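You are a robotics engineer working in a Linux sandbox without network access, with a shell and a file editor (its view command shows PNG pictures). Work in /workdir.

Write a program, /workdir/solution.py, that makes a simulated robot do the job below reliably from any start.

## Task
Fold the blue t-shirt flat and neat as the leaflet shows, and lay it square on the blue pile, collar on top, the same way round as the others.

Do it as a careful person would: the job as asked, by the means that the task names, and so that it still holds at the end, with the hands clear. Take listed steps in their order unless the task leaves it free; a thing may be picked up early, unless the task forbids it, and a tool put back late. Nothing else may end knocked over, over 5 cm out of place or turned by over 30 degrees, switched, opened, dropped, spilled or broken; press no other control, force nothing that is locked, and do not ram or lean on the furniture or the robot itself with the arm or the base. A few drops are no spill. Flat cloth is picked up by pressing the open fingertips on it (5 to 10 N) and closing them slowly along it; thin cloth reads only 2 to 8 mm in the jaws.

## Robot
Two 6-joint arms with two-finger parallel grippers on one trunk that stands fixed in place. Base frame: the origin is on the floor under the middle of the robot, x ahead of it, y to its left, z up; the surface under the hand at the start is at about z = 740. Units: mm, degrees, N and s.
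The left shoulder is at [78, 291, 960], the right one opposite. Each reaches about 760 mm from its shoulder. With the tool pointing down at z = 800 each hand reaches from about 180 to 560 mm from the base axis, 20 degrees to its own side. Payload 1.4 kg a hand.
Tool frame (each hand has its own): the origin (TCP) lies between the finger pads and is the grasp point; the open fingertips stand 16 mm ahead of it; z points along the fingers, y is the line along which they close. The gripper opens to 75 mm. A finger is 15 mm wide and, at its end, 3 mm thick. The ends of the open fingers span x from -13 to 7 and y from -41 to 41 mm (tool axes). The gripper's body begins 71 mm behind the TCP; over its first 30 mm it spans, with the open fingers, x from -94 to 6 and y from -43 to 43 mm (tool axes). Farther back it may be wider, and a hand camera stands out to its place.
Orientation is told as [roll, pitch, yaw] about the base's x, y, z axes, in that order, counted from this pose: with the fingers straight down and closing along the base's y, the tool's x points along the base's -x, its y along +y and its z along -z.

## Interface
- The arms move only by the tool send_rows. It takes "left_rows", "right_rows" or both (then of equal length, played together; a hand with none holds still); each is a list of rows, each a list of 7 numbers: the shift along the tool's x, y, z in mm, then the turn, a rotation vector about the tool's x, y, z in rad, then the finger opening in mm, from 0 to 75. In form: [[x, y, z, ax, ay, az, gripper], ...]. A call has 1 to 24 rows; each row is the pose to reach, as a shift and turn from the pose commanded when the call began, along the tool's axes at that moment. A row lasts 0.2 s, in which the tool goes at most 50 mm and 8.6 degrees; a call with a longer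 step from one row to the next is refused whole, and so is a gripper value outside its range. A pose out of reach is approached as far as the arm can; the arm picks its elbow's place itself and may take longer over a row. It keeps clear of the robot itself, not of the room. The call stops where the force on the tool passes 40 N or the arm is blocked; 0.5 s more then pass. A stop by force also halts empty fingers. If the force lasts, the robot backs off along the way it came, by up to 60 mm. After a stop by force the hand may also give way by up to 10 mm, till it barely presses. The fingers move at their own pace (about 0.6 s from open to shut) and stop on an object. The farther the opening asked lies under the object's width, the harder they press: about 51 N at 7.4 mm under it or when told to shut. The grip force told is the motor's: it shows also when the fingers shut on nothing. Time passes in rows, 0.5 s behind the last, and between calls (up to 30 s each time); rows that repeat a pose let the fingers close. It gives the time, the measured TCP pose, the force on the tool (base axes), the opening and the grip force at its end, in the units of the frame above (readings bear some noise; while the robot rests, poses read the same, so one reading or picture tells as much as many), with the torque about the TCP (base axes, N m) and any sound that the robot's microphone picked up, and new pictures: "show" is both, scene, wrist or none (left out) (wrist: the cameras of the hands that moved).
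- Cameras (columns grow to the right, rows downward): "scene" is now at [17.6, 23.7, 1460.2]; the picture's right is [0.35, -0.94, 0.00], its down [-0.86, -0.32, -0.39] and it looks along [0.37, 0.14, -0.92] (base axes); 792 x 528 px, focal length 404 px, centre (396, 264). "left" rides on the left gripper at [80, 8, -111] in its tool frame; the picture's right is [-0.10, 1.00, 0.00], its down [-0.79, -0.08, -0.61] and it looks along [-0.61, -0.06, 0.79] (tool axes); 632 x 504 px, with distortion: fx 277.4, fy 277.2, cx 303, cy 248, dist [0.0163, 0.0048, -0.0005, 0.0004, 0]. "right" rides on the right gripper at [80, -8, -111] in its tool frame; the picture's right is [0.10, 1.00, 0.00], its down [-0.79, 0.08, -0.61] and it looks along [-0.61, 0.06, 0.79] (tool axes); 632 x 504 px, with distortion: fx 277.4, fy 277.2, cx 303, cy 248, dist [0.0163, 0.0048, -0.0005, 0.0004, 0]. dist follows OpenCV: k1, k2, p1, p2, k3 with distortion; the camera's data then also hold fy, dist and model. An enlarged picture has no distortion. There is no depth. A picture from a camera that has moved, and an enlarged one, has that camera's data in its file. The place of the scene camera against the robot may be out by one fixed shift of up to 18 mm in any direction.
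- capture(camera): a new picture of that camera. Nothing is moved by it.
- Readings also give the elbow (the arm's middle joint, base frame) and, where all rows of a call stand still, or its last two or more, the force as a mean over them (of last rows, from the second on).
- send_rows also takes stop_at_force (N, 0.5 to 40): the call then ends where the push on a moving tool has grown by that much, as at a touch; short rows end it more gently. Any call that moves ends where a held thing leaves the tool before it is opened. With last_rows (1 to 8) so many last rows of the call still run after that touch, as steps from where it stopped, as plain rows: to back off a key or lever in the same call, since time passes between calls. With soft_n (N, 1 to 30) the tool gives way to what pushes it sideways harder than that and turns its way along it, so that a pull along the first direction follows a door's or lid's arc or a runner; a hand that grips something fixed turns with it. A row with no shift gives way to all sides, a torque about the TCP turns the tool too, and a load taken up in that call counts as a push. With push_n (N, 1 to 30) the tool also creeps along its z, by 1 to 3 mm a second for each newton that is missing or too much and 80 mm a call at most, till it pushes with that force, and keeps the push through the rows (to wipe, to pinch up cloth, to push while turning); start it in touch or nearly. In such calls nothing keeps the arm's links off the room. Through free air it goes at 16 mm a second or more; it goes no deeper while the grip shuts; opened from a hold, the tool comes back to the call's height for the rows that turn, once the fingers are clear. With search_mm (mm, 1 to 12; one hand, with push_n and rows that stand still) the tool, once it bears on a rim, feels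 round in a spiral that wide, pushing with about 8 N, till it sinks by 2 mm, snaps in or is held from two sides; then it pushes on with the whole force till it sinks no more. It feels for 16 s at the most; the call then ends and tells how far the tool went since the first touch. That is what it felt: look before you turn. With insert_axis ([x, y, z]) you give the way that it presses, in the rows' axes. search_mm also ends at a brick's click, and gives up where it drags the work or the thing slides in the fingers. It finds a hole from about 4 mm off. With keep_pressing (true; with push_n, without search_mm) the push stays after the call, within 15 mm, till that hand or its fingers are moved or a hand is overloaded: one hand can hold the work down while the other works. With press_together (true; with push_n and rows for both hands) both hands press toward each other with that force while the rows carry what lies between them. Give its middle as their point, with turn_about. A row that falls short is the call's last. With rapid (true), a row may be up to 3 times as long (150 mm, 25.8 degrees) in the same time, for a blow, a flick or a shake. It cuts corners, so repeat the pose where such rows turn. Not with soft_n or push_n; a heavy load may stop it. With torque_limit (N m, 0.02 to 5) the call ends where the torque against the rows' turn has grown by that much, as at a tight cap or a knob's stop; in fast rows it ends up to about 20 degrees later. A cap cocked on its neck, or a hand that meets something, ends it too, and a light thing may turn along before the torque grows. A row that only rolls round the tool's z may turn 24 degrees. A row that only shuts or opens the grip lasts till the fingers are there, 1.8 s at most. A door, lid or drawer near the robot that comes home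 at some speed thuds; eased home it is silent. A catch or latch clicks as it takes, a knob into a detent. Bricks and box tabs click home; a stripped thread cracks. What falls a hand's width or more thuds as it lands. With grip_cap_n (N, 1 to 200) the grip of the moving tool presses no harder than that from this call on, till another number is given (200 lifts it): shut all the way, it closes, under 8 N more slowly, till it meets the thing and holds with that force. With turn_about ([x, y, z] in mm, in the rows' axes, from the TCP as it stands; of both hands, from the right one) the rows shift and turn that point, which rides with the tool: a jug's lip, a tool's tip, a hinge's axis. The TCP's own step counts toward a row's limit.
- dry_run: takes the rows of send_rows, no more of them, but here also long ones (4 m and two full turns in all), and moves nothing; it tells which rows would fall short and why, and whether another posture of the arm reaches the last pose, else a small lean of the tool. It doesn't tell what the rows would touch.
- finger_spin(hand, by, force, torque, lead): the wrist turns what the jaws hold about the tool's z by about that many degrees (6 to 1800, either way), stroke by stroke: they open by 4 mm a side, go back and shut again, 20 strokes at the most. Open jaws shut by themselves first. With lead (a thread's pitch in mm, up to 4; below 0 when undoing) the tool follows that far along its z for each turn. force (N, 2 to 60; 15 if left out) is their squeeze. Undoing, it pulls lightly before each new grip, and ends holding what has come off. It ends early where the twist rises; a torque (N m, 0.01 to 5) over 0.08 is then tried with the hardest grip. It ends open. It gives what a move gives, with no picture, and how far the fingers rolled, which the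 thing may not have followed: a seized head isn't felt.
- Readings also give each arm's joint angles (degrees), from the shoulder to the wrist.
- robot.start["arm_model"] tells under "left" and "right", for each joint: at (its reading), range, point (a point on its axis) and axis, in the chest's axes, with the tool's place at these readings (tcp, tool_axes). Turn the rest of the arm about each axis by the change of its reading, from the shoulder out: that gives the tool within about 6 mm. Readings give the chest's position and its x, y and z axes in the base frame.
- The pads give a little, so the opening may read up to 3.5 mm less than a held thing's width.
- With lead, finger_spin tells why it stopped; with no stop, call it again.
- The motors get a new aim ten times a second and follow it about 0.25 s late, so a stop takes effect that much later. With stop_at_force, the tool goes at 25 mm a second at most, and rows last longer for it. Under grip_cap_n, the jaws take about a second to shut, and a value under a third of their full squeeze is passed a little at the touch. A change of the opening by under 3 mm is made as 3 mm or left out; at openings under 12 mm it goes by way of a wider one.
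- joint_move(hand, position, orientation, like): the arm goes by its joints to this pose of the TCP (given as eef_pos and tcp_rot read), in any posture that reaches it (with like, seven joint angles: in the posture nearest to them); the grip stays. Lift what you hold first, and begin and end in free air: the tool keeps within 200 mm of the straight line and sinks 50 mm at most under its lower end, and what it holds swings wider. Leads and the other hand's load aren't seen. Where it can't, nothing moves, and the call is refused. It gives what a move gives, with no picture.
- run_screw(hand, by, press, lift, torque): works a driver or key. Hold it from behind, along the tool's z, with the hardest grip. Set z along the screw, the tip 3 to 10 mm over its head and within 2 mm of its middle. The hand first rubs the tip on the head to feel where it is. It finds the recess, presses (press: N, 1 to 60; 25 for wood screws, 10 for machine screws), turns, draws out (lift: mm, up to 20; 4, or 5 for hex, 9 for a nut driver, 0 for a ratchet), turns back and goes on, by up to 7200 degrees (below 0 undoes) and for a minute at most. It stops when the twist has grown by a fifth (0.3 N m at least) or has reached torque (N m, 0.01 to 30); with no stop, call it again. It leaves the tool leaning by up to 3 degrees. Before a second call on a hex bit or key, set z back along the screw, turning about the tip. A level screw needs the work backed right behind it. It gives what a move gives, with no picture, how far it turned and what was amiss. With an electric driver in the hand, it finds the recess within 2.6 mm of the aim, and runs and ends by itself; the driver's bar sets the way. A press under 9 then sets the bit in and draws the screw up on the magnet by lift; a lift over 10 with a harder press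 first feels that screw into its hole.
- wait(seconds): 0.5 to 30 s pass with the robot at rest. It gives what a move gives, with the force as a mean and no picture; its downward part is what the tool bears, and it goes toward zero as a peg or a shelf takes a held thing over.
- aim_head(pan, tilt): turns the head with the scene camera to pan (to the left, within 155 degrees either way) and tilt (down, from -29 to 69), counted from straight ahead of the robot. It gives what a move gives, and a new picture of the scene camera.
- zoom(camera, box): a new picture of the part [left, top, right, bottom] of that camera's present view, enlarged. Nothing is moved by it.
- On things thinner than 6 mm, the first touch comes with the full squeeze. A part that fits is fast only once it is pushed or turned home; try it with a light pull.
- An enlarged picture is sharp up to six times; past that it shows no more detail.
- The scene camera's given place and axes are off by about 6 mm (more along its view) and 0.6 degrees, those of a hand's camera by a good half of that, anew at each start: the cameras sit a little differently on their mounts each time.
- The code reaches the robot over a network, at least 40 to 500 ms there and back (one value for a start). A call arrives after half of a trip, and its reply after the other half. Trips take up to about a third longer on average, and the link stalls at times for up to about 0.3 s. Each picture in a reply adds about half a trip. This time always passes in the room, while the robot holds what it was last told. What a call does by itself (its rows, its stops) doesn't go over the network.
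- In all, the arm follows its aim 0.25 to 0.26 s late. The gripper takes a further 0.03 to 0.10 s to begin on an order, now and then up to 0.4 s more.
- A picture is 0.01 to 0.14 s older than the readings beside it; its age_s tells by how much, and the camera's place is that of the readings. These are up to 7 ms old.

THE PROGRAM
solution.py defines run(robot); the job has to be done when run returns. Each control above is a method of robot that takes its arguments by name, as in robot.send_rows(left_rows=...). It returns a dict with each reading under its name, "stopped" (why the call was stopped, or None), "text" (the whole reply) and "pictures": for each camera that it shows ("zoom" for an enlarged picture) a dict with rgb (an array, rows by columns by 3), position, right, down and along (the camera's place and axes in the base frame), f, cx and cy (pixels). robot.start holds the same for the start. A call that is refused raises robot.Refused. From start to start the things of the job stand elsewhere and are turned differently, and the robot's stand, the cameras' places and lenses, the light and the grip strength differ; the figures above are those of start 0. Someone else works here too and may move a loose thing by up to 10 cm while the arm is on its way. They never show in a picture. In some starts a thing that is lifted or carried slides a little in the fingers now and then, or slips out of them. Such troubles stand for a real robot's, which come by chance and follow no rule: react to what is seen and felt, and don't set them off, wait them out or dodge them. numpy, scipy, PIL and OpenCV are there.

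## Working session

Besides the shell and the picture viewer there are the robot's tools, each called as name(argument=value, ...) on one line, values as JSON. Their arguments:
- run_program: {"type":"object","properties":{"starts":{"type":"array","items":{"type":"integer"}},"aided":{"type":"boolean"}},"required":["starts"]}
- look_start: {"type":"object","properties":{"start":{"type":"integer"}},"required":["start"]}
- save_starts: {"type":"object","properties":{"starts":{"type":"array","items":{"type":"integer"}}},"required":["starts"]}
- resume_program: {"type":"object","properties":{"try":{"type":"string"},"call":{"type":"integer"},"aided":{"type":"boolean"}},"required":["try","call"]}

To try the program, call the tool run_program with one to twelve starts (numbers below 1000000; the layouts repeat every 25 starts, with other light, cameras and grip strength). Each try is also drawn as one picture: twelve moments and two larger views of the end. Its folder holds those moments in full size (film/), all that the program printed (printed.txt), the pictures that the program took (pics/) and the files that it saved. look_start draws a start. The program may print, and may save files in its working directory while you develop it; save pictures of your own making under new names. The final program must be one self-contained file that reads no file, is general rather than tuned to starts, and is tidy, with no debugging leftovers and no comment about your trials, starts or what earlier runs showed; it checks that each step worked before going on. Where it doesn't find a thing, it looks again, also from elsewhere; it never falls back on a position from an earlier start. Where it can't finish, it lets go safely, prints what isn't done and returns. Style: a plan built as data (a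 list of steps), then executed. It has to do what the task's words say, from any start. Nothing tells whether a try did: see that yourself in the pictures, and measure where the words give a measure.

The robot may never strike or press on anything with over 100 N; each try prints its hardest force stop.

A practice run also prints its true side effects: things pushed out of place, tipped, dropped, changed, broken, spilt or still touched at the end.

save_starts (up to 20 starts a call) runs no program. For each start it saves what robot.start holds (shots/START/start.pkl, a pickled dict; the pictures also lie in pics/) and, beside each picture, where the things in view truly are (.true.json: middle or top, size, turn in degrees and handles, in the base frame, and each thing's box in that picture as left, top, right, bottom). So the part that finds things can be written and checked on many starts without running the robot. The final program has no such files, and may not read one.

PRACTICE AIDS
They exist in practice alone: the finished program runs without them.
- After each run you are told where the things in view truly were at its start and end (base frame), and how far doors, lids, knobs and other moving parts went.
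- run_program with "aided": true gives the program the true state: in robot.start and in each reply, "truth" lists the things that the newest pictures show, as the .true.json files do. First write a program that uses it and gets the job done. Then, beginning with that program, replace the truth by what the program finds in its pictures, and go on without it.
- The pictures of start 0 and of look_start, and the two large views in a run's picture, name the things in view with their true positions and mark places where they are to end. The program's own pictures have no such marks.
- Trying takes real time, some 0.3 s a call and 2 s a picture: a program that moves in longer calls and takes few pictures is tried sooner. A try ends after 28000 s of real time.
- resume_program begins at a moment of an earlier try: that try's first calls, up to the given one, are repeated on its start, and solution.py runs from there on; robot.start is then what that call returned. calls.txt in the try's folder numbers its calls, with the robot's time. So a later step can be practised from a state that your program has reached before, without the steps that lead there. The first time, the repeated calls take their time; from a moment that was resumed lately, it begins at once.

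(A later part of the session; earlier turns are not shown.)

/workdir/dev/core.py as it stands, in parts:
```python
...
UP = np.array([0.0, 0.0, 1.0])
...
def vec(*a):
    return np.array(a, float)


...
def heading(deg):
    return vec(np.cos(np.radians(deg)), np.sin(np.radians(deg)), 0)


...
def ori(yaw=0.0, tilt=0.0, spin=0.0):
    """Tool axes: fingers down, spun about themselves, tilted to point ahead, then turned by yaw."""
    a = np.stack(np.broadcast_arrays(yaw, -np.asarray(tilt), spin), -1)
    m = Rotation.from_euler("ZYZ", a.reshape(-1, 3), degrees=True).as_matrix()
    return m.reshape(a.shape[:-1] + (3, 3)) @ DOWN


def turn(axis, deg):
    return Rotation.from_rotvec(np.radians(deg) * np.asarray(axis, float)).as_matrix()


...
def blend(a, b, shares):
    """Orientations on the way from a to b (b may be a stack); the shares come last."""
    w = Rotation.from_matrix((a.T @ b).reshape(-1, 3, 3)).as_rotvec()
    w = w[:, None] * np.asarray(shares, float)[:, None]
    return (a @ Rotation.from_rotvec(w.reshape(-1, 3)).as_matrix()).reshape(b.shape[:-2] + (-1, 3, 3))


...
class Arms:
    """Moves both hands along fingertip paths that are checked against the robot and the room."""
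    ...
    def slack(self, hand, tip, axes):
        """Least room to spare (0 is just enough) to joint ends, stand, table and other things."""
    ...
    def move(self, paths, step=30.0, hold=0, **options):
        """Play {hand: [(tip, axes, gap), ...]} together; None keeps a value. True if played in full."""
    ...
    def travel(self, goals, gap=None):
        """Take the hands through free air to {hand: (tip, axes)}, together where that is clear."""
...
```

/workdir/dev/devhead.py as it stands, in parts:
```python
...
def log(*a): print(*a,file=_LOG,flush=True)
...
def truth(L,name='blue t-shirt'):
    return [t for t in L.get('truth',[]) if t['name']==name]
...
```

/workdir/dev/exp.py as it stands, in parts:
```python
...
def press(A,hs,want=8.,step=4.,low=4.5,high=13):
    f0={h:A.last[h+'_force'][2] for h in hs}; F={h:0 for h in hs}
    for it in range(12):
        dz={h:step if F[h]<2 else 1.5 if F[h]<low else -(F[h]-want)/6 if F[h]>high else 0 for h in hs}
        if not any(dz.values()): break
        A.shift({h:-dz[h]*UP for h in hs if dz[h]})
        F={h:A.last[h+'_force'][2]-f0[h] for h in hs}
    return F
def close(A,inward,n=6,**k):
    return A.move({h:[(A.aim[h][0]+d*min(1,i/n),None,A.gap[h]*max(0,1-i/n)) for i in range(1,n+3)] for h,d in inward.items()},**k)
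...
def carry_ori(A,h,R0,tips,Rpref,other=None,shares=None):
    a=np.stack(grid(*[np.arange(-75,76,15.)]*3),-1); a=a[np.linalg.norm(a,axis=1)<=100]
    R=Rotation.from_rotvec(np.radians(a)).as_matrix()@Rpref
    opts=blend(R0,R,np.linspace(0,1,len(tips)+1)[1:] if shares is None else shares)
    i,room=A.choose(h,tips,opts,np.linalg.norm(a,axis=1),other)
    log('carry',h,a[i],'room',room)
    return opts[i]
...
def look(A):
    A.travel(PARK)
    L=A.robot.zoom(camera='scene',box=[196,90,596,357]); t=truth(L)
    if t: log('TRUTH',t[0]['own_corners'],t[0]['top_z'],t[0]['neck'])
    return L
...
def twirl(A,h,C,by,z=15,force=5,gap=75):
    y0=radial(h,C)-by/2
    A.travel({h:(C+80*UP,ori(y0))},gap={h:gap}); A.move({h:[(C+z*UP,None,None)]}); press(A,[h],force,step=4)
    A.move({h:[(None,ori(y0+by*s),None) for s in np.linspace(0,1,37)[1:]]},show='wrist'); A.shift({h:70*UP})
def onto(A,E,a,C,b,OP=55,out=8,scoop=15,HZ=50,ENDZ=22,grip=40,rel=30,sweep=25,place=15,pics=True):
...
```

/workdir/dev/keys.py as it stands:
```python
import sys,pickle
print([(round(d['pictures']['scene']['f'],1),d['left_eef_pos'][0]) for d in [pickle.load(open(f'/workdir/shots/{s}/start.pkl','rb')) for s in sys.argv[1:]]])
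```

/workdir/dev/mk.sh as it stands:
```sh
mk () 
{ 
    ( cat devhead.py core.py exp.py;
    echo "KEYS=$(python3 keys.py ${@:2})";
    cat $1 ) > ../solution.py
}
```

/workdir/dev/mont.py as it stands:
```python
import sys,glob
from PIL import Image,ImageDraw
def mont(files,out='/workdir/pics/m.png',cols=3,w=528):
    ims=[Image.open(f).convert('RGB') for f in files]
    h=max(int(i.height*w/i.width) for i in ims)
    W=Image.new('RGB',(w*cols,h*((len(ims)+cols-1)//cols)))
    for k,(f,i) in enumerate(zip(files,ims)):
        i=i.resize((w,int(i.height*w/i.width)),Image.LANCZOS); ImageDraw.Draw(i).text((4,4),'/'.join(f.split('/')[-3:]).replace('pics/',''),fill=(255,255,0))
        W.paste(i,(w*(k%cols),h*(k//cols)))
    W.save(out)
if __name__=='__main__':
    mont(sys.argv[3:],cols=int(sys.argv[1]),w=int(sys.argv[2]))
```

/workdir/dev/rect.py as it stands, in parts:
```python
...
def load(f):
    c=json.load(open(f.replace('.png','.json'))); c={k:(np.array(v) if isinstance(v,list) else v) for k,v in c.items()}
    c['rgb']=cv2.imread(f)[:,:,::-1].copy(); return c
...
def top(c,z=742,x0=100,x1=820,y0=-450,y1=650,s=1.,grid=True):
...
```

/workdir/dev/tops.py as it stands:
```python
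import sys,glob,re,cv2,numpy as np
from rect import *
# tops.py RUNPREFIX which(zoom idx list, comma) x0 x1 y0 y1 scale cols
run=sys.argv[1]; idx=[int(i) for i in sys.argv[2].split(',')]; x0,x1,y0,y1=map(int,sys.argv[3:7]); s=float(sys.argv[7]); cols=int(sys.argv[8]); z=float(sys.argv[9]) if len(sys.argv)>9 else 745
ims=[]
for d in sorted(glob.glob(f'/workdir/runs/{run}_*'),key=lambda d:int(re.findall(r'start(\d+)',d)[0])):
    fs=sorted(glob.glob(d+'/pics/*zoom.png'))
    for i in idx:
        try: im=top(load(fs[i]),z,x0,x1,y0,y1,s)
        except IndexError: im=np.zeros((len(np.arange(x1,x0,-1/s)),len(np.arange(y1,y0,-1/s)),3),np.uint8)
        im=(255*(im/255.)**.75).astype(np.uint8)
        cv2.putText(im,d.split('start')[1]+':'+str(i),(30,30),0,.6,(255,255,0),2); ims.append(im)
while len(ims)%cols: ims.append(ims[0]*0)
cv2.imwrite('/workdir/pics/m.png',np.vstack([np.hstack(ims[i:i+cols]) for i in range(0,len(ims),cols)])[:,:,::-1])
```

View /workdir/pics/m.png

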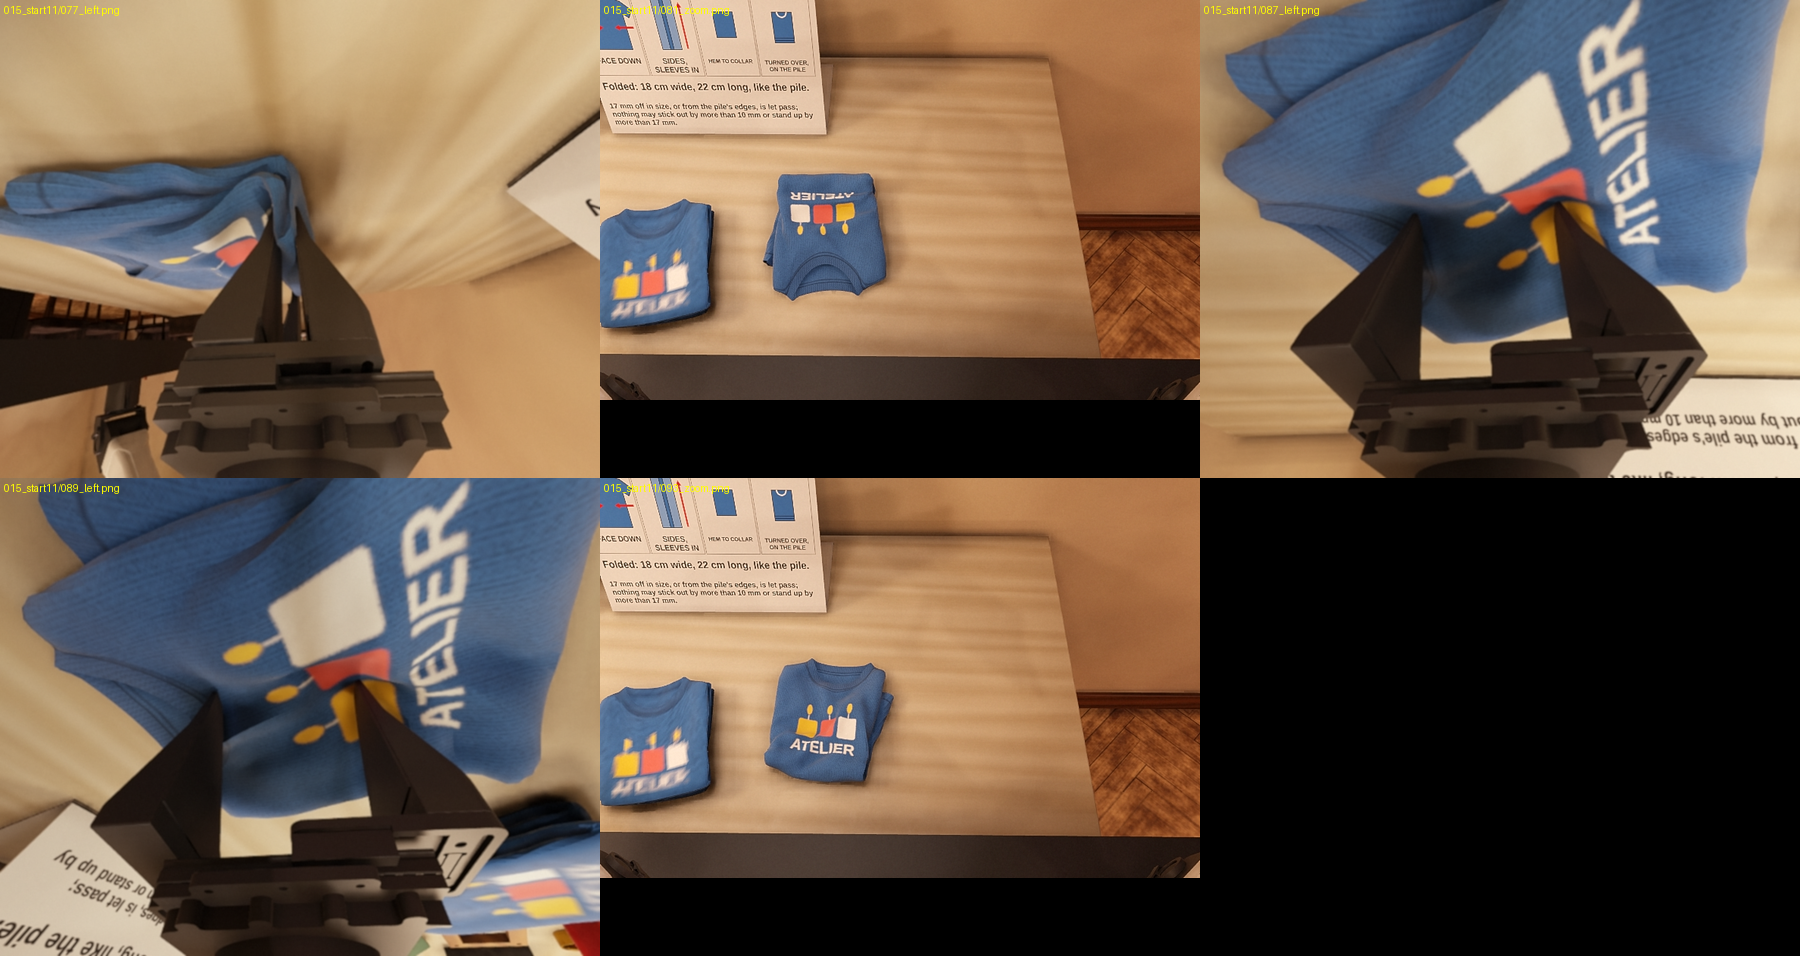

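```bash
cd /workdir/dev; python3 tops.py 015 1,2 200 580 -20 530 1.7 2 765; cat >  e9.py <<'E'
def run(robot):
    A=Arms(robot); C=vec(345,402,782); b=12
    a=-8; c=vec(398,123,740)
    twirl(A,'left',c,22,z=12); a=12
    onto(A,c+heading(a+90)*90,a,C,b)
    A.travel({'left':(vec(130,520,965),ori(60))}); robot.aim_head(pan=45,tilt=55); L=robot.zoom(camera='scene',box=[276,184,516,344]); log(L['truth'])
E
. ./mk.sh; mk e9.py 11; python3 fake.py 11
```

```text
start 11 sim t 48 cpu 0.2 {}
```

View /workdir/pics/m.png

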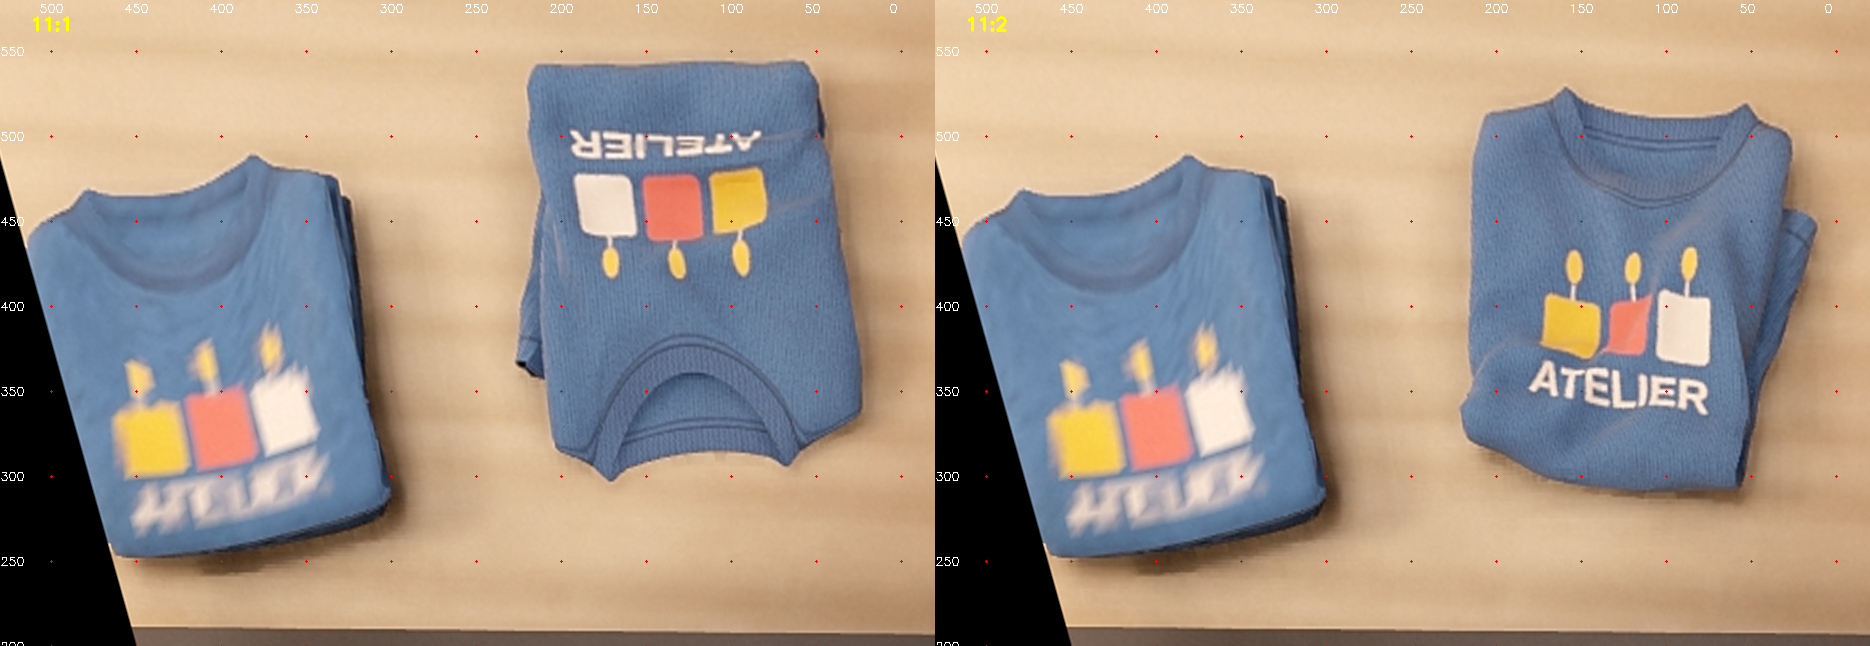

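resume_program(try="015_start11", call=64, aided=true)

```text
start 11: the program ran to its end; ended at 225 s after 20 calls; force stops 0; side effects: none; picture: runs/016_start11/film.png
truly, at the start (base frame, mm): blue t-shirt middle [428.0, 0.0, 742.0], its own corners (two of the hem, then the upper outer ends) [[197.0, -166.0, 742.0], [196.0, 167.0, 742.0], [543.0, 253.0, 743.0], [543.0, -252.0, 743.0]], the middle of its top edge [631.0, 0.0, 742.0], 100% lying open; folded blue t-shirt middle [345.0, 402.0, 771.0], turned -78.0 degrees; folded blue t-shirt middle [355.0, 414.0, 750.0], turned -80.0 degrees; leaflet middle [725.0, 355.0, 873.0], turned -90.0 degrees
truly, at the end (base frame, mm): blue t-shirt middle [332.0, 397.0, 795.0], its own corners (two of the hem, then the upper outer ends) [[399.0, 484.0, 790.0], [434.0, 346.0, 790.0], [334.0, 462.0, 794.0], [379.0, 382.0, 801.0]], the middle of its top edge [445.0, 433.0, 783.0], 28% lying open; red pillar candle middle [237.0, 620.0, 771.0], turned 90.0 degrees; candle socket middle [237.0, 705.0, 748.0], turned 90.0 degrees; folded blue t-shirt middle [344.0, 404.0, 771.0], turned -78.0 degrees; folded blue t-shirt middle [355.0, 414.0, 750.0], turned -80.0 degrees; top frame middle [352.0, 660.0, 746.0], turned -90.0 degrees; lantern base middle [357.0, 830.0, 752.0], turned -90.0 degrees
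```

```bash
cd /workdir/dev; cat ../runs/016_start11/log.txt | grep -v pick | tail -12| cut -c1-250; python3 mont.py 3 600 $(ls ../runs/016_start11/pics/*.png | tail -9 | grep -v right); tail -1 ../runs/016_start11/calls.txt
```

```text
  t=198.7 l aim [383.3 192.  827.1] err [-0.1 -0.5  0. ] ori [ 11.  -0. -15.] F [0.6, -0.5, -0.2] gap 54.9 gf 0.1
  t=200.3 l aim [383.3 192.  752.1] err [ 0.1 -0.2  1.5] ori [ 11.  -0. -15.] F [0.2, 0.4, 0.2] gap 54.9 gf 0.0
  t=201.6 l aim [383.3 192.  749.1] err [-0.2 -0.9  1.8] ori [ 11.  -0. -15.] F [0.9, -0.5, 0.7] gap 54.9 gf 0.1
  t=202.8 l aim [383.3 192.  746.1] err [-0.3 -1.1  1.7] ori [ 11.  -0. -15.] F [0.9, 0.3, 4.7] gap 54.7 gf 0.1
  t=206.5 l aim [389.1 165.1 739. ] err [-2.4 -1.9  5.5] ori [ 12.  -1. -16.] F [0.2, 5.0, 13.2] gap 8.8 gf 50.9
  t=209.3 l aim [378.1 246.5 832. ] err [ 1.  -1.8 -1.5] ori [ 12.  -0. -15.] F [0.0, -0.3, -1.2] gap 8.8 gf 50.8
  t=212.3 l aim [353.3 362.9 832. ] err [ 1.  -0.4  0.4] ori [ 12.   0. -15.] F [-1.4, -0.2, 0.2] gap 8.8 gf 50.7
  t=215.5 l aim [333.8 454.8 804. ] err [ 1.7 -2.9  1. ] ori [ 12.   0. -15.] F [-0.6, -1.6, 0.1] gap 8.8 gf 51.3
  t=218.7 l aim [328.6 479.3 864. ] err [ 1.3 -1.8  0.1] ori [ 12.   0. -15.] F [-0.1, -0.2, -1.6] gap 29.9 gf 0.0
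travel lack 0 [('left', 'right')]
  t=222.2 l aim [130. 520. 965.] err [ 2.6  0.5 -0.7] ori [60. -0. -0.] F [-0.1, 1.0, 0.8] gap 29.9 gf 0.0
[{'name': 'blue t-shirt', 'centre': [332.0, 397.0, 795.0], 'corners': [[223.0, 440.0, 797.0], [275.0, 283.0, 803.0], [466.0, 355.0, 788.0], [397.0, 520.0, 780.0]], 'top_z': 826.0, 'own_corners': [[399.0, 484.0, 790.0], [434.0, 346.0, 790.0], [334.0, 
84 224.9 s zoom
```

View /workdir/pics/m.png

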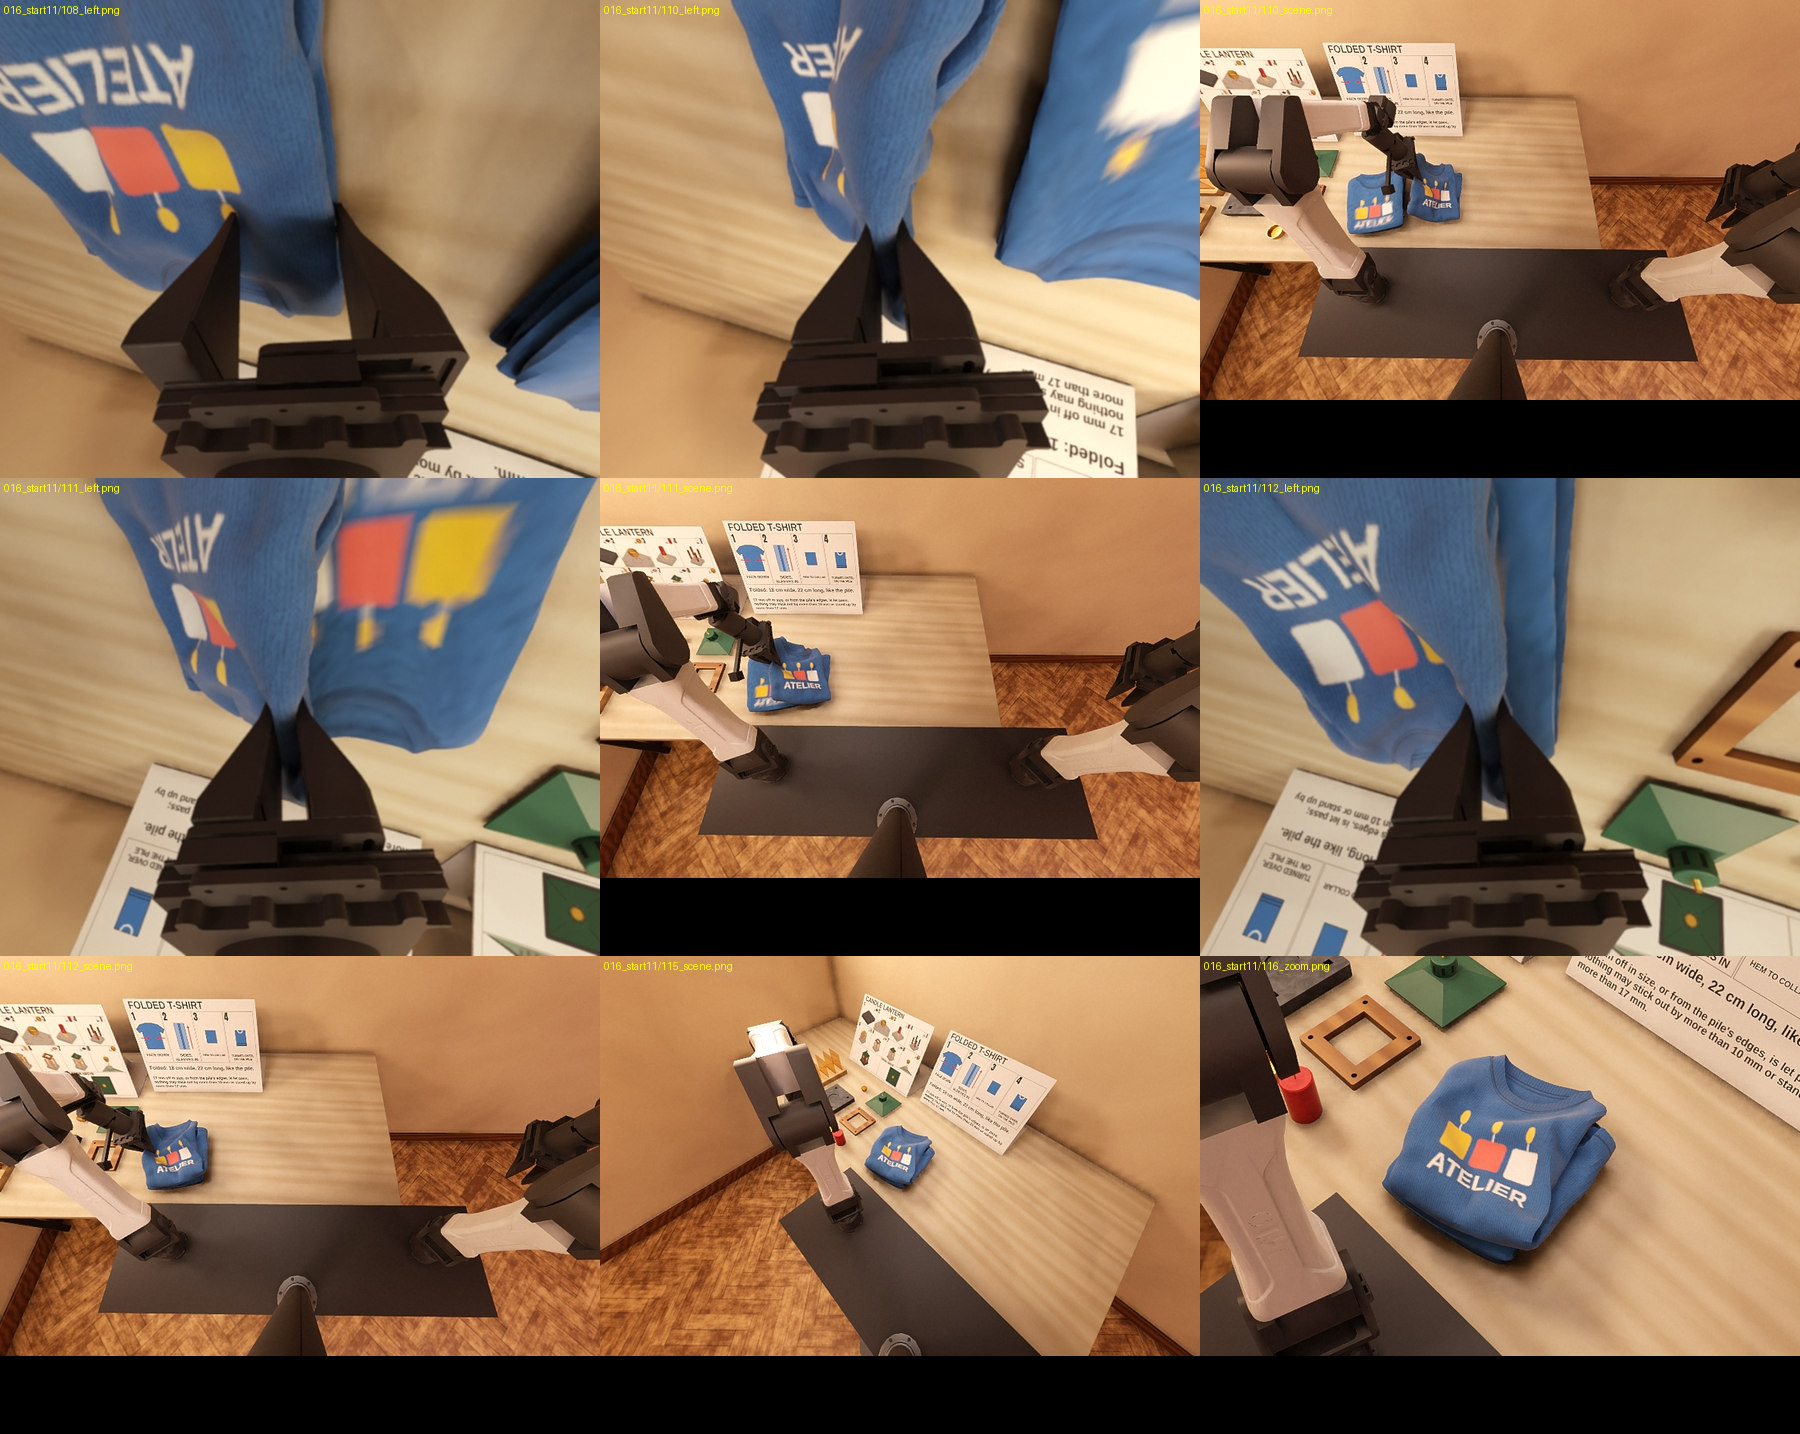

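```bash
cd /workdir/dev; cat >> exp.py <<'E'
def side_grip(A,h,E,a,s,OP=55,out=8,scoop=15):
    fa=heading(a); w=heading(a-90*s); R=turn(fa,-scoop*s)@ori(a); rise=OP/2*np.sin(np.radians(scoop))
    c=E+w*(OP/2-out)+UP*rise
    log('grip room',A.slack(h,c,R)[0])
    A.travel({h:(c+80*UP,R)},gap={h:OP}); A.move({h:[(c+5*UP,None,None)]}); press(A,[h],step=3)
    close(A,{h:w*OP/2-UP*rise},n=8)
    return R
def hang_over(A,E,a,C,b,HL=175,HT=125,run=175,ENDZ=22,rel=30,sweep=25,grip=40):
    h='left'; R=side_grip(A,h,E,a,1); l=heading(b+90); p=A.aim[h][0]
    end=C-l*(94-grip)+UP*ENDZ; top=end+l*run+UP*(HL-ENDZ); Rt=ori(b,10); R1=turn(heading(b),10)@ori(b)
    up=p-heading(a+90)*40; up[2]=top[2]
    log('room',A.slack(h,up,ori(a,15))[0],A.slack(h,top,Rt)[0],A.slack(h,end,R1)[0])
    A.move({h:[(up,ori(a,15),0)]},step=20,show='both')
    A.move({h:[(top,Rt,0)]},step=25,hold=2,show='both')
    T=np.linspace(0,np.pi/2,13)
    path=[(end+l*(run-10)*(1-.5*np.sin(t)-.5*t/T[-1])+UP*(HT-ENDZ)*(.5*np.cos(t)+.5*(1-t/T[-1])),r,0) for t,r in zip(T,blend(Rt,R1,T/T[-1]))]
    A.move({h:path[:5]},show='both'); A.move({h:path[5:]},show='both')
    A.move({h:[(None,None,rel)]*2+[(A.aim[h][0]-l*sweep,None,rel),(A.aim[h][0]-l*sweep+60*UP,None,rel)]},step=15)
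def roll(A,h,E,a,H=90,run=300,ENDZ=22,rel=30,sweep=25):
    R=side_grip(A,h,E,a,-1); l=heading(a+90); p=A.aim[h][0]; T=np.linspace(0,np.pi,21)[1:]
    tips=np.array([p+l*run*(1-np.cos(t))/2+UP*(H*np.sin(t)+ENDZ*t/np.pi) for t in T])
    Rs=carry_ori(A,h,R,tips,ori(a)); path=[(p,r,0) for p,r in zip(tips,Rs)]
    for i in range(0,20,5): A.move({h:path[i:i+5]},show='both')
    A.move({h:[(None,None,rel)]*2+[(A.aim[h][0]+l*sweep,None,rel),(A.aim[h][0]+l*sweep+60*UP,None,rel)]},step=15)
def final(A):
    A.travel({'left':(vec(130,520,965),ori(60))}); A.robot.aim_head(pan=45,tilt=55); L=A.robot.zoom(camera='scene',box=[306,204,486,324]); log(truth(L))
E
cat > e10.py <<'E'
def run(robot):
    A=Arms(robot); C=vec(345,402,782); b=12
    hang_over(A,vec(425,85,740),0,C,b); final(A)
E
cat > e11.py <<'E'
def run(robot):
    A=Arms(robot)
    roll(A,'right',vec(425,-95,740),0,H=95,run=255); look(A)
E
. ./mk.sh; mk e11.py 11; python3 fake.py 11;  mk e10.py 11; python3 fake.py 11; grep room log.txt
```

```text
start 11 sim t 32 cpu 0.2 {('arms', 10): -10.2, ('arms', 20): -29.8}
start 11 sim t 34 cpu 0.1 {}
grip room 42.24567709500786
room 5.103088839812841 51.525253195733725 98.54964424134158
```

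resume_program(try="012_start11", call=44, aided=true)

```text
start 11: the program ran to its end; ended at 156 s after 14 calls; force stops 0; side effects: none; picture: runs/017_start11/film.png
truly, at the start (base frame, mm): blue t-shirt middle [428.0, 0.0, 742.0], its own corners (two of the hem, then the upper outer ends) [[197.0, -166.0, 742.0], [196.0, 167.0, 742.0], [543.0, 253.0, 743.0], [543.0, -252.0, 743.0]], the middle of its top edge [631.0, 0.0, 742.0], 100% lying open; folded blue t-shirt middle [345.0, 402.0, 771.0], turned -78.0 degrees; folded blue t-shirt middle [355.0, 414.0, 750.0], turned -80.0 degrees; leaflet middle [725.0, 355.0, 873.0], turned -90.0 degrees
truly, at the end (base frame, mm): blue t-shirt middle [348.0, 402.0, 797.0], its own corners (two of the hem, then the upper outer ends) [[451.0, 481.0, 775.0], [461.0, 361.0, 795.0], [355.0, 461.0, 808.0], [350.0, 465.0, 796.0]], the middle of its top edge [452.0, 416.0, 784.0], 27% lying open; red pillar candle middle [237.0, 620.0, 771.0], turned 90.0 degrees; candle socket middle [237.0, 705.0, 748.0], turned 90.0 degrees; folded blue t-shirt middle [345.0, 402.0, 771.0], turned -78.0 degrees; folded blue t-shirt middle [355.0, 414.0, 750.0], turned -80.0 degrees; top frame middle [352.0, 660.0, 746.0], turned -90.0 degrees; lantern base middle [357.0, 830.0, 752.0], turned -90.0 degrees
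```

```bash
cd /workdir/dev; . ./mk.sh; mk e11.py 11
```

```text
(no output)
```

resume_program(try="012_start11", call=44, aided=true)

```text
start 11: the program ran to its end; ended at 150 s after 13 calls; force stops 0; side effects: none; picture: runs/018_start11/film.png
truly, at the start (base frame, mm): blue t-shirt middle [428.0, 0.0, 742.0], its own corners (two of the hem, then the upper outer ends) [[197.0, -166.0, 742.0], [196.0, 167.0, 742.0], [543.0, 253.0, 743.0], [543.0, -252.0, 743.0]], the middle of its top edge [631.0, 0.0, 742.0], 100% lying open; folded blue t-shirt middle [345.0, 402.0, 771.0], turned -78.0 degrees; folded blue t-shirt middle [355.0, 414.0, 750.0], turned -80.0 degrees; leaflet middle [725.0, 355.0, 873.0], turned -90.0 degrees
truly, at the end (base frame, mm): blue t-shirt middle [428.0, 193.0, 756.0], its own corners (two of the hem, then the upper outer ends) [[532.0, 254.0, 749.0], [536.0, 140.0, 756.0], [442.0, 250.0, 749.0], [452.0, 163.0, 768.0]], the middle of its top edge [538.0, 165.0, 755.0], 26% lying open; red pillar candle middle [237.0, 620.0, 771.0], turned 90.0 degrees; folded blue t-shirt middle [345.0, 402.0, 771.0], turned -78.0 degrees; folded blue t-shirt middle [355.0, 414.0, 750.0], turned -80.0 degrees; candle socket middle [237.0, 705.0, 748.0], turned 90.0 degrees; top frame middle [352.0, 660.0, 746.0], turned -90.0 degrees; lantern roof middle [497.0, 660.0, 772.0], turned -90.0 degrees; lantern base middle [357.0, 830.0, 752.0], turned -90.0 degrees
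```

```bash
cd /workdir/dev; for r in 017 018; do grep -E "gap [0-9]\.|>|TRUTH|name" ../runs/${r}_start11/log.txt | cut -c1-330; done; python3 mont.py 5 400 $(ls ../runs/017_start11/pics/*.png | tail -10) $(ls ../runs/018_start11/pics/*.png | tail -9)
```

```text
  t=130.3 l aim [425.   38.  737.5] err [-2.   0.1  7.2] ori [  0.  -1. -16.] F [-0.7, 3.1, 10.9] gap 8.7 gf 30.1
  t=133.8 l aim [425.  -2. 957.] err [ 0.2  0.1 -0.7] ori [-0. 15. -0.] F [-3.3, 1.4, -1.9] gap 8.3 gf 28.7
  t=140.0 l aim [319.8 520.4 957. ] err [ 0.1  1.4 -0.8] ori [12. 10.  0.] F [-0.6, -0.4, -0.8] gap 8.2 gf 28.4
  t=142.7 l aim [336.2 443.3 882.9] err [-0.4 -0.1  0.8] ori [11.  7.  3.] F [0.5, 0.4, -0.2] gap 8.2 gf 27.9
  t=145.8 l aim [356.2 349.2 804. ] err [-0.8  0.7 -0.1] ori [12. -0. 10.] F [-1.7, -0.3, 1.0] gap 8.2 gf 28.0
[{'name': 'blue t-shirt', 'centre': [348.0, 402.0, 797.0], 'corners': [[246.0, 456.0, 792.0], [270.0, 300.0, 810.0], [458.0, 306.0, 788.0], [429.0, 511.0, 798.0]], 'top_z': 829.0, 'own_corners': [[451.0, 481.0, 775.0], [461.0, 361.0, 795.0], [355.0, 461.0, 808.0], [350.0, 465.0, 796.0]], 'lies_open': 0.27, 'neck': [452.0, 416.0,
  t=128.9 r aim [425. -48. 739.] err [-2.1 -2.   7.1] ori [-0. -1. 16.] F [-0.4, -3.8, 12.5] gap 8.7 gf 30.5
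  t=130.9 r aim [425.  -10.7 811.7] err [-0.5 -2.6 -2.5] ori [-1.  3. 18.] F [1.9, 0.6, -0.8] gap 8.3 gf 28.4
  t=133.3 r aim [425.   79.5 845. ] err [ 0.6 -2.9 -2.1] ori [-2.  7. 22.] F [-1.9, -0.9, -0.3] gap 8.3 gf 28.5
  t=135.8 r aim [425.  169.7 822.7] err [ 0.3 -3.2 -2.5] ori [-3. 11. 26.] F [-2.7, -1.6, -0.4] gap 8.3 gf 29.2
  t=138.3 r aim [425. 207. 761.] err [ 1.9 -1.4  1.1] ori [-4. 14. 31.] F [-2.3, -3.8, 2.1] gap 8.3 gf 28.0
TRUTH [[532.0, 254.0, 749.0], [536.0, 140.0, 756.0], [442.0, 250.0, 749.0], [452.0, 163.0, 768.0]] 786.0 [538.0, 165.0, 755.0]
```

View /workdir/pics/m.png

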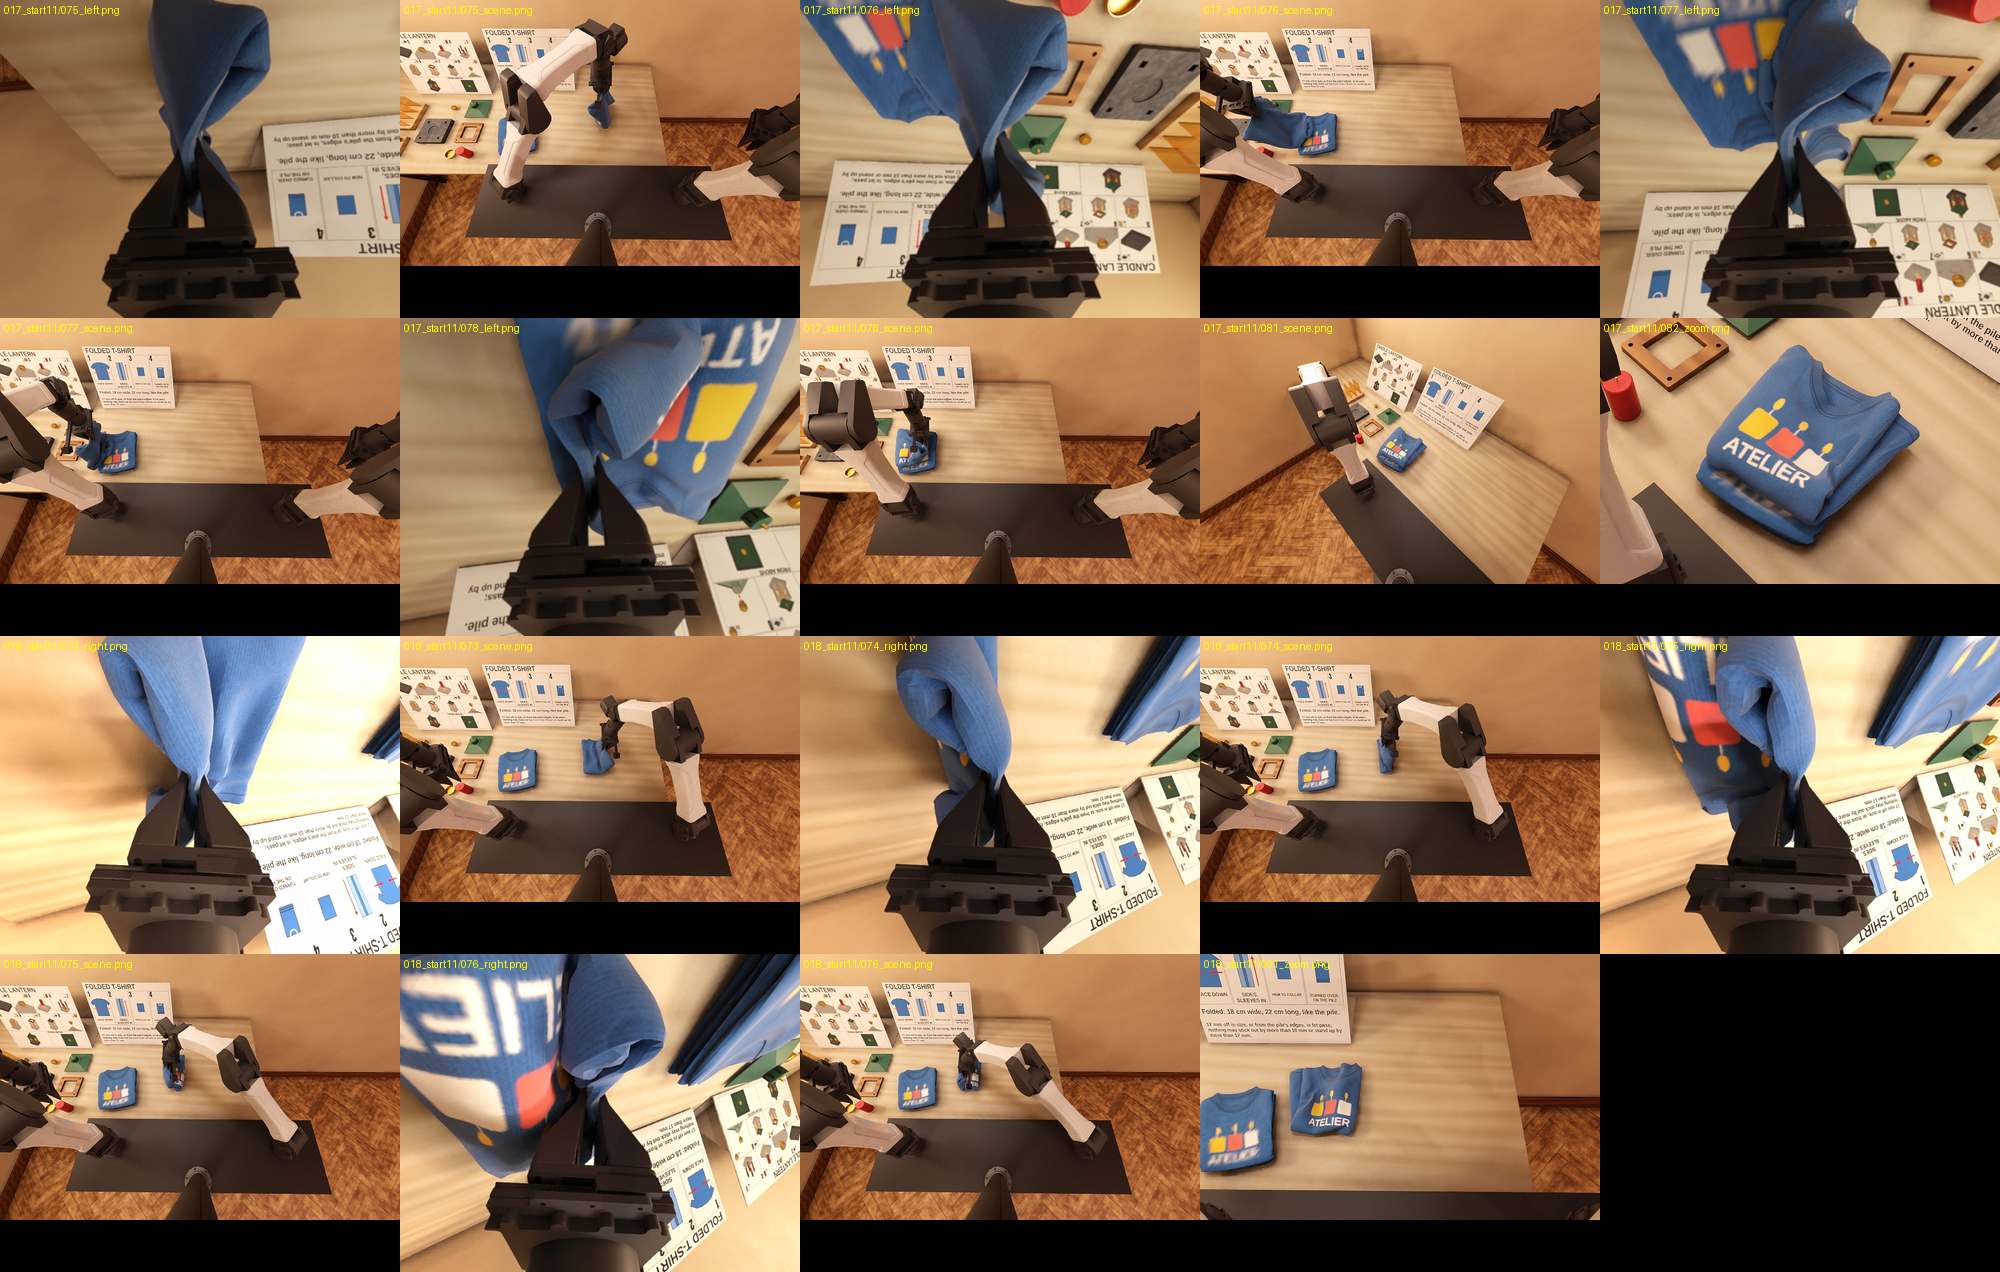

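```bash
cd /workdir/dev; cat > tops.py <<'E'
import sys,glob,re,cv2,numpy as np
from rect import *
# tops.py RUNPREFIXES which(zoom idx list, comma) x0 x1 y0 y1 scale cols z
runs=sys.argv[1].split(','); idx=[int(i) for i in sys.argv[2].split(',')]; x0,x1,y0,y1=map(int,sys.argv[3:7]); s=float(sys.argv[7]); cols=int(sys.argv[8]); z=float(sys.argv[9]) if len(sys.argv)>9 else 745
ims=[]
for run in runs:
  for d in sorted(glob.glob(f'/workdir/runs/{run}_*'),key=lambda d:int(re.findall(r'start(\d+)',d)[0])):
    fs=sorted(glob.glob(d+'/pics/*zoom.png'))
    for i in idx:
        try: im=top(load(fs[i]),z,x0,x1,y0,y1,s)
        except IndexError: im=np.zeros((len(np.arange(x1,x0,-1/s)),len(np.arange(y1,y0,-1/s)),3),np.uint8)
        im=(255*(im/255.)**.75).astype(np.uint8)
        cv2.putText(im,run+'/'+d.split('start')[1]+':'+str(i),(30,30),0,.5,(255,255,0),2); ims.append(im)
while len(ims)%cols: ims.append(ims[0]*0)
cv2.imwrite('/workdir/pics/m.png',np.vstack([np.hstack(ims[i:i+cols]) for i in range(0,len(ims),cols)])[:,:,::-1])
E
python3 tops.py 016,017 -1 200 520 260 560 1.7 2 805; cp ../pics/m.png ../pics/a.png; python3 tops.py 018 -1 280 600 40 340 1.7 1 765; python3 - <<'E'
import cv2,numpy as np
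cv2.imwrite('/workdir/pics/m.png',np.hstack([cv2.imread('/workdir/pics/a.png'),cv2.imread('/workdir/pics/m.png')]))
E
```

```text
(no output)
```

View /workdir/pics/m.png

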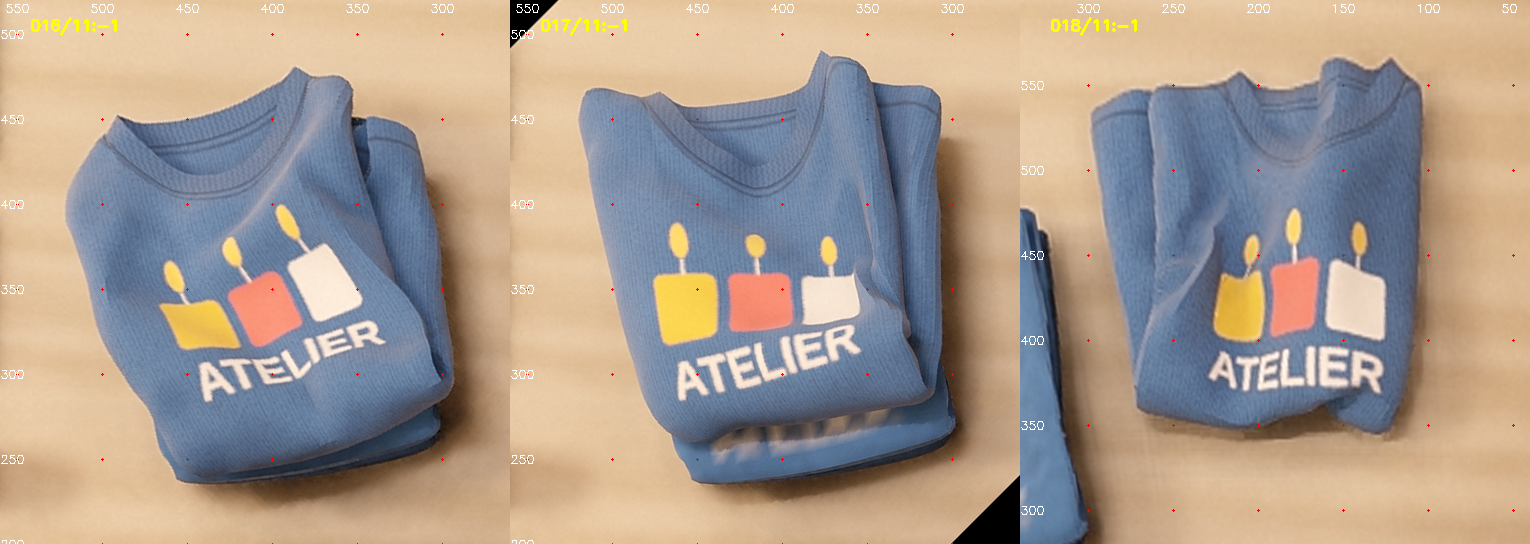

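```bash
cd /workdir/dev; cat >> exp.py <<'E'
def side_grip(A,h,E,a,s,OP=48,out=8,scoop=3,pics=True):
    fa=heading(a); w=heading(a-90*s); R=turn(fa,-scoop*s)@ori(a); rise=OP/2*np.sin(np.radians(scoop))
    c=E+w*(OP/2-out)+UP*rise
    log('grip room',A.slack(h,c,R)[0])
    A.travel({h:(c+80*UP,R)},gap={h:OP}); A.move({h:[(c+10*UP,None,None)]}); press(A,[h],step=3,low=6)
    p=A.aim[h][0]; box=[203,150,403,310]
    for k in (0,.35,.7,1):
        if k: A.move({h:[(p+(w*OP/2-UP*rise)*x,None,OP*(1-x)) for x in np.linspace(k-.3,k,3)]},hold=2*(k==1))
        if pics: A.robot.zoom(camera=h,box=box)
    return R
def hang_over(A,E,a,C,b,HL=175,HT=135,run=185,ENDZ=15,rel=26,sweep=40,grip=38,place=45,**k):
    h='left'; R=side_grip(A,h,E,a,1,**k); l=heading(b+90); p=A.aim[h][0]
    end=C-l*(94-grip)+UP*ENDZ; top=end+l*run+UP*(HL-ENDZ); Rt=ori(b,10); R1=turn(heading(b),place)@ori(b)
    up=p-heading(a+90)*40; up[2]=top[2]
    log('room',A.slack(h,up,ori(a,15))[0],A.slack(h,top,Rt)[0],A.slack(h,end,R1)[0])
    A.move({h:[(p+50*UP,turn(heading(a),-25)@ori(a,5),0),(up,ori(a,15),0)]},step=20,show='both')
    A.move({h:[(top,Rt,0)]},step=25,hold=2,show='both')
    T=np.linspace(0,np.pi/2,13)
    path=[(end+l*(run-10)*(1-.5*np.sin(t)-.5*t/T[-1])+UP*(HT-ENDZ)*(.5*np.cos(t)+.5*(1-t/T[-1])),r,0) for t,r in zip(T,blend(Rt,R1,np.sin(T)))]
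    A.move({h:path[:5]},show='both'); A.move({h:path[5:]},show='both')
    y=R1[:,1]*np.sign(R1[2,1]); p=end+y*(rel-8)/2
    A.move({h:[(p,None,rel)]*2+[(p-l*sweep,None,rel),(p-l*(sweep+10)+60*UP,None,rel)]},step=10)
E
. ./mk.sh; mk e10.py 11; python3 fake.py 11; grep room log.txt
```

```text
start 11 sim t 37 cpu 0.1 {}
grip room 45.47715699140406
room 10.832431926991603 50.513364165924074 58.112698372208115
```

resume_program(try="012_start11", call=44, aided=true)

```text
start 11: the program ran to its end; ended at 164 s after 21 calls; force stops 0; side effects: none; picture: runs/019_start11/film.png
truly, at the start (base frame, mm): blue t-shirt middle [428.0, 0.0, 742.0], its own corners (two of the hem, then the upper outer ends) [[197.0, -166.0, 742.0], [196.0, 167.0, 742.0], [543.0, 253.0, 743.0], [543.0, -252.0, 743.0]], the middle of its top edge [631.0, 0.0, 742.0], 100% lying open; folded blue t-shirt middle [345.0, 402.0, 771.0], turned -78.0 degrees; folded blue t-shirt middle [355.0, 414.0, 750.0], turned -80.0 degrees; leaflet middle [725.0, 355.0, 873.0], turned -90.0 degrees
truly, at the end (base frame, mm): blue t-shirt middle [342.0, 407.0, 798.0], its own corners (two of the hem, then the upper outer ends) [[443.0, 482.0, 782.0], [456.0, 373.0, 797.0], [349.0, 470.0, 811.0], [327.0, 441.0, 802.0]], the middle of its top edge [438.0, 433.0, 796.0], 25% lying open; red pillar candle middle [237.0, 620.0, 771.0], turned 90.0 degrees; candle socket middle [237.0, 705.0, 748.0], turned 90.0 degrees; folded blue t-shirt middle [345.0, 402.0, 771.0], turned -78.0 degrees; folded blue t-shirt middle [355.0, 414.0, 750.0], turned -80.0 degrees; top frame middle [352.0, 660.0, 746.0], turned -90.0 degrees; lantern base middle [357.0, 830.0, 752.0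], turned -90.0 degrees
```

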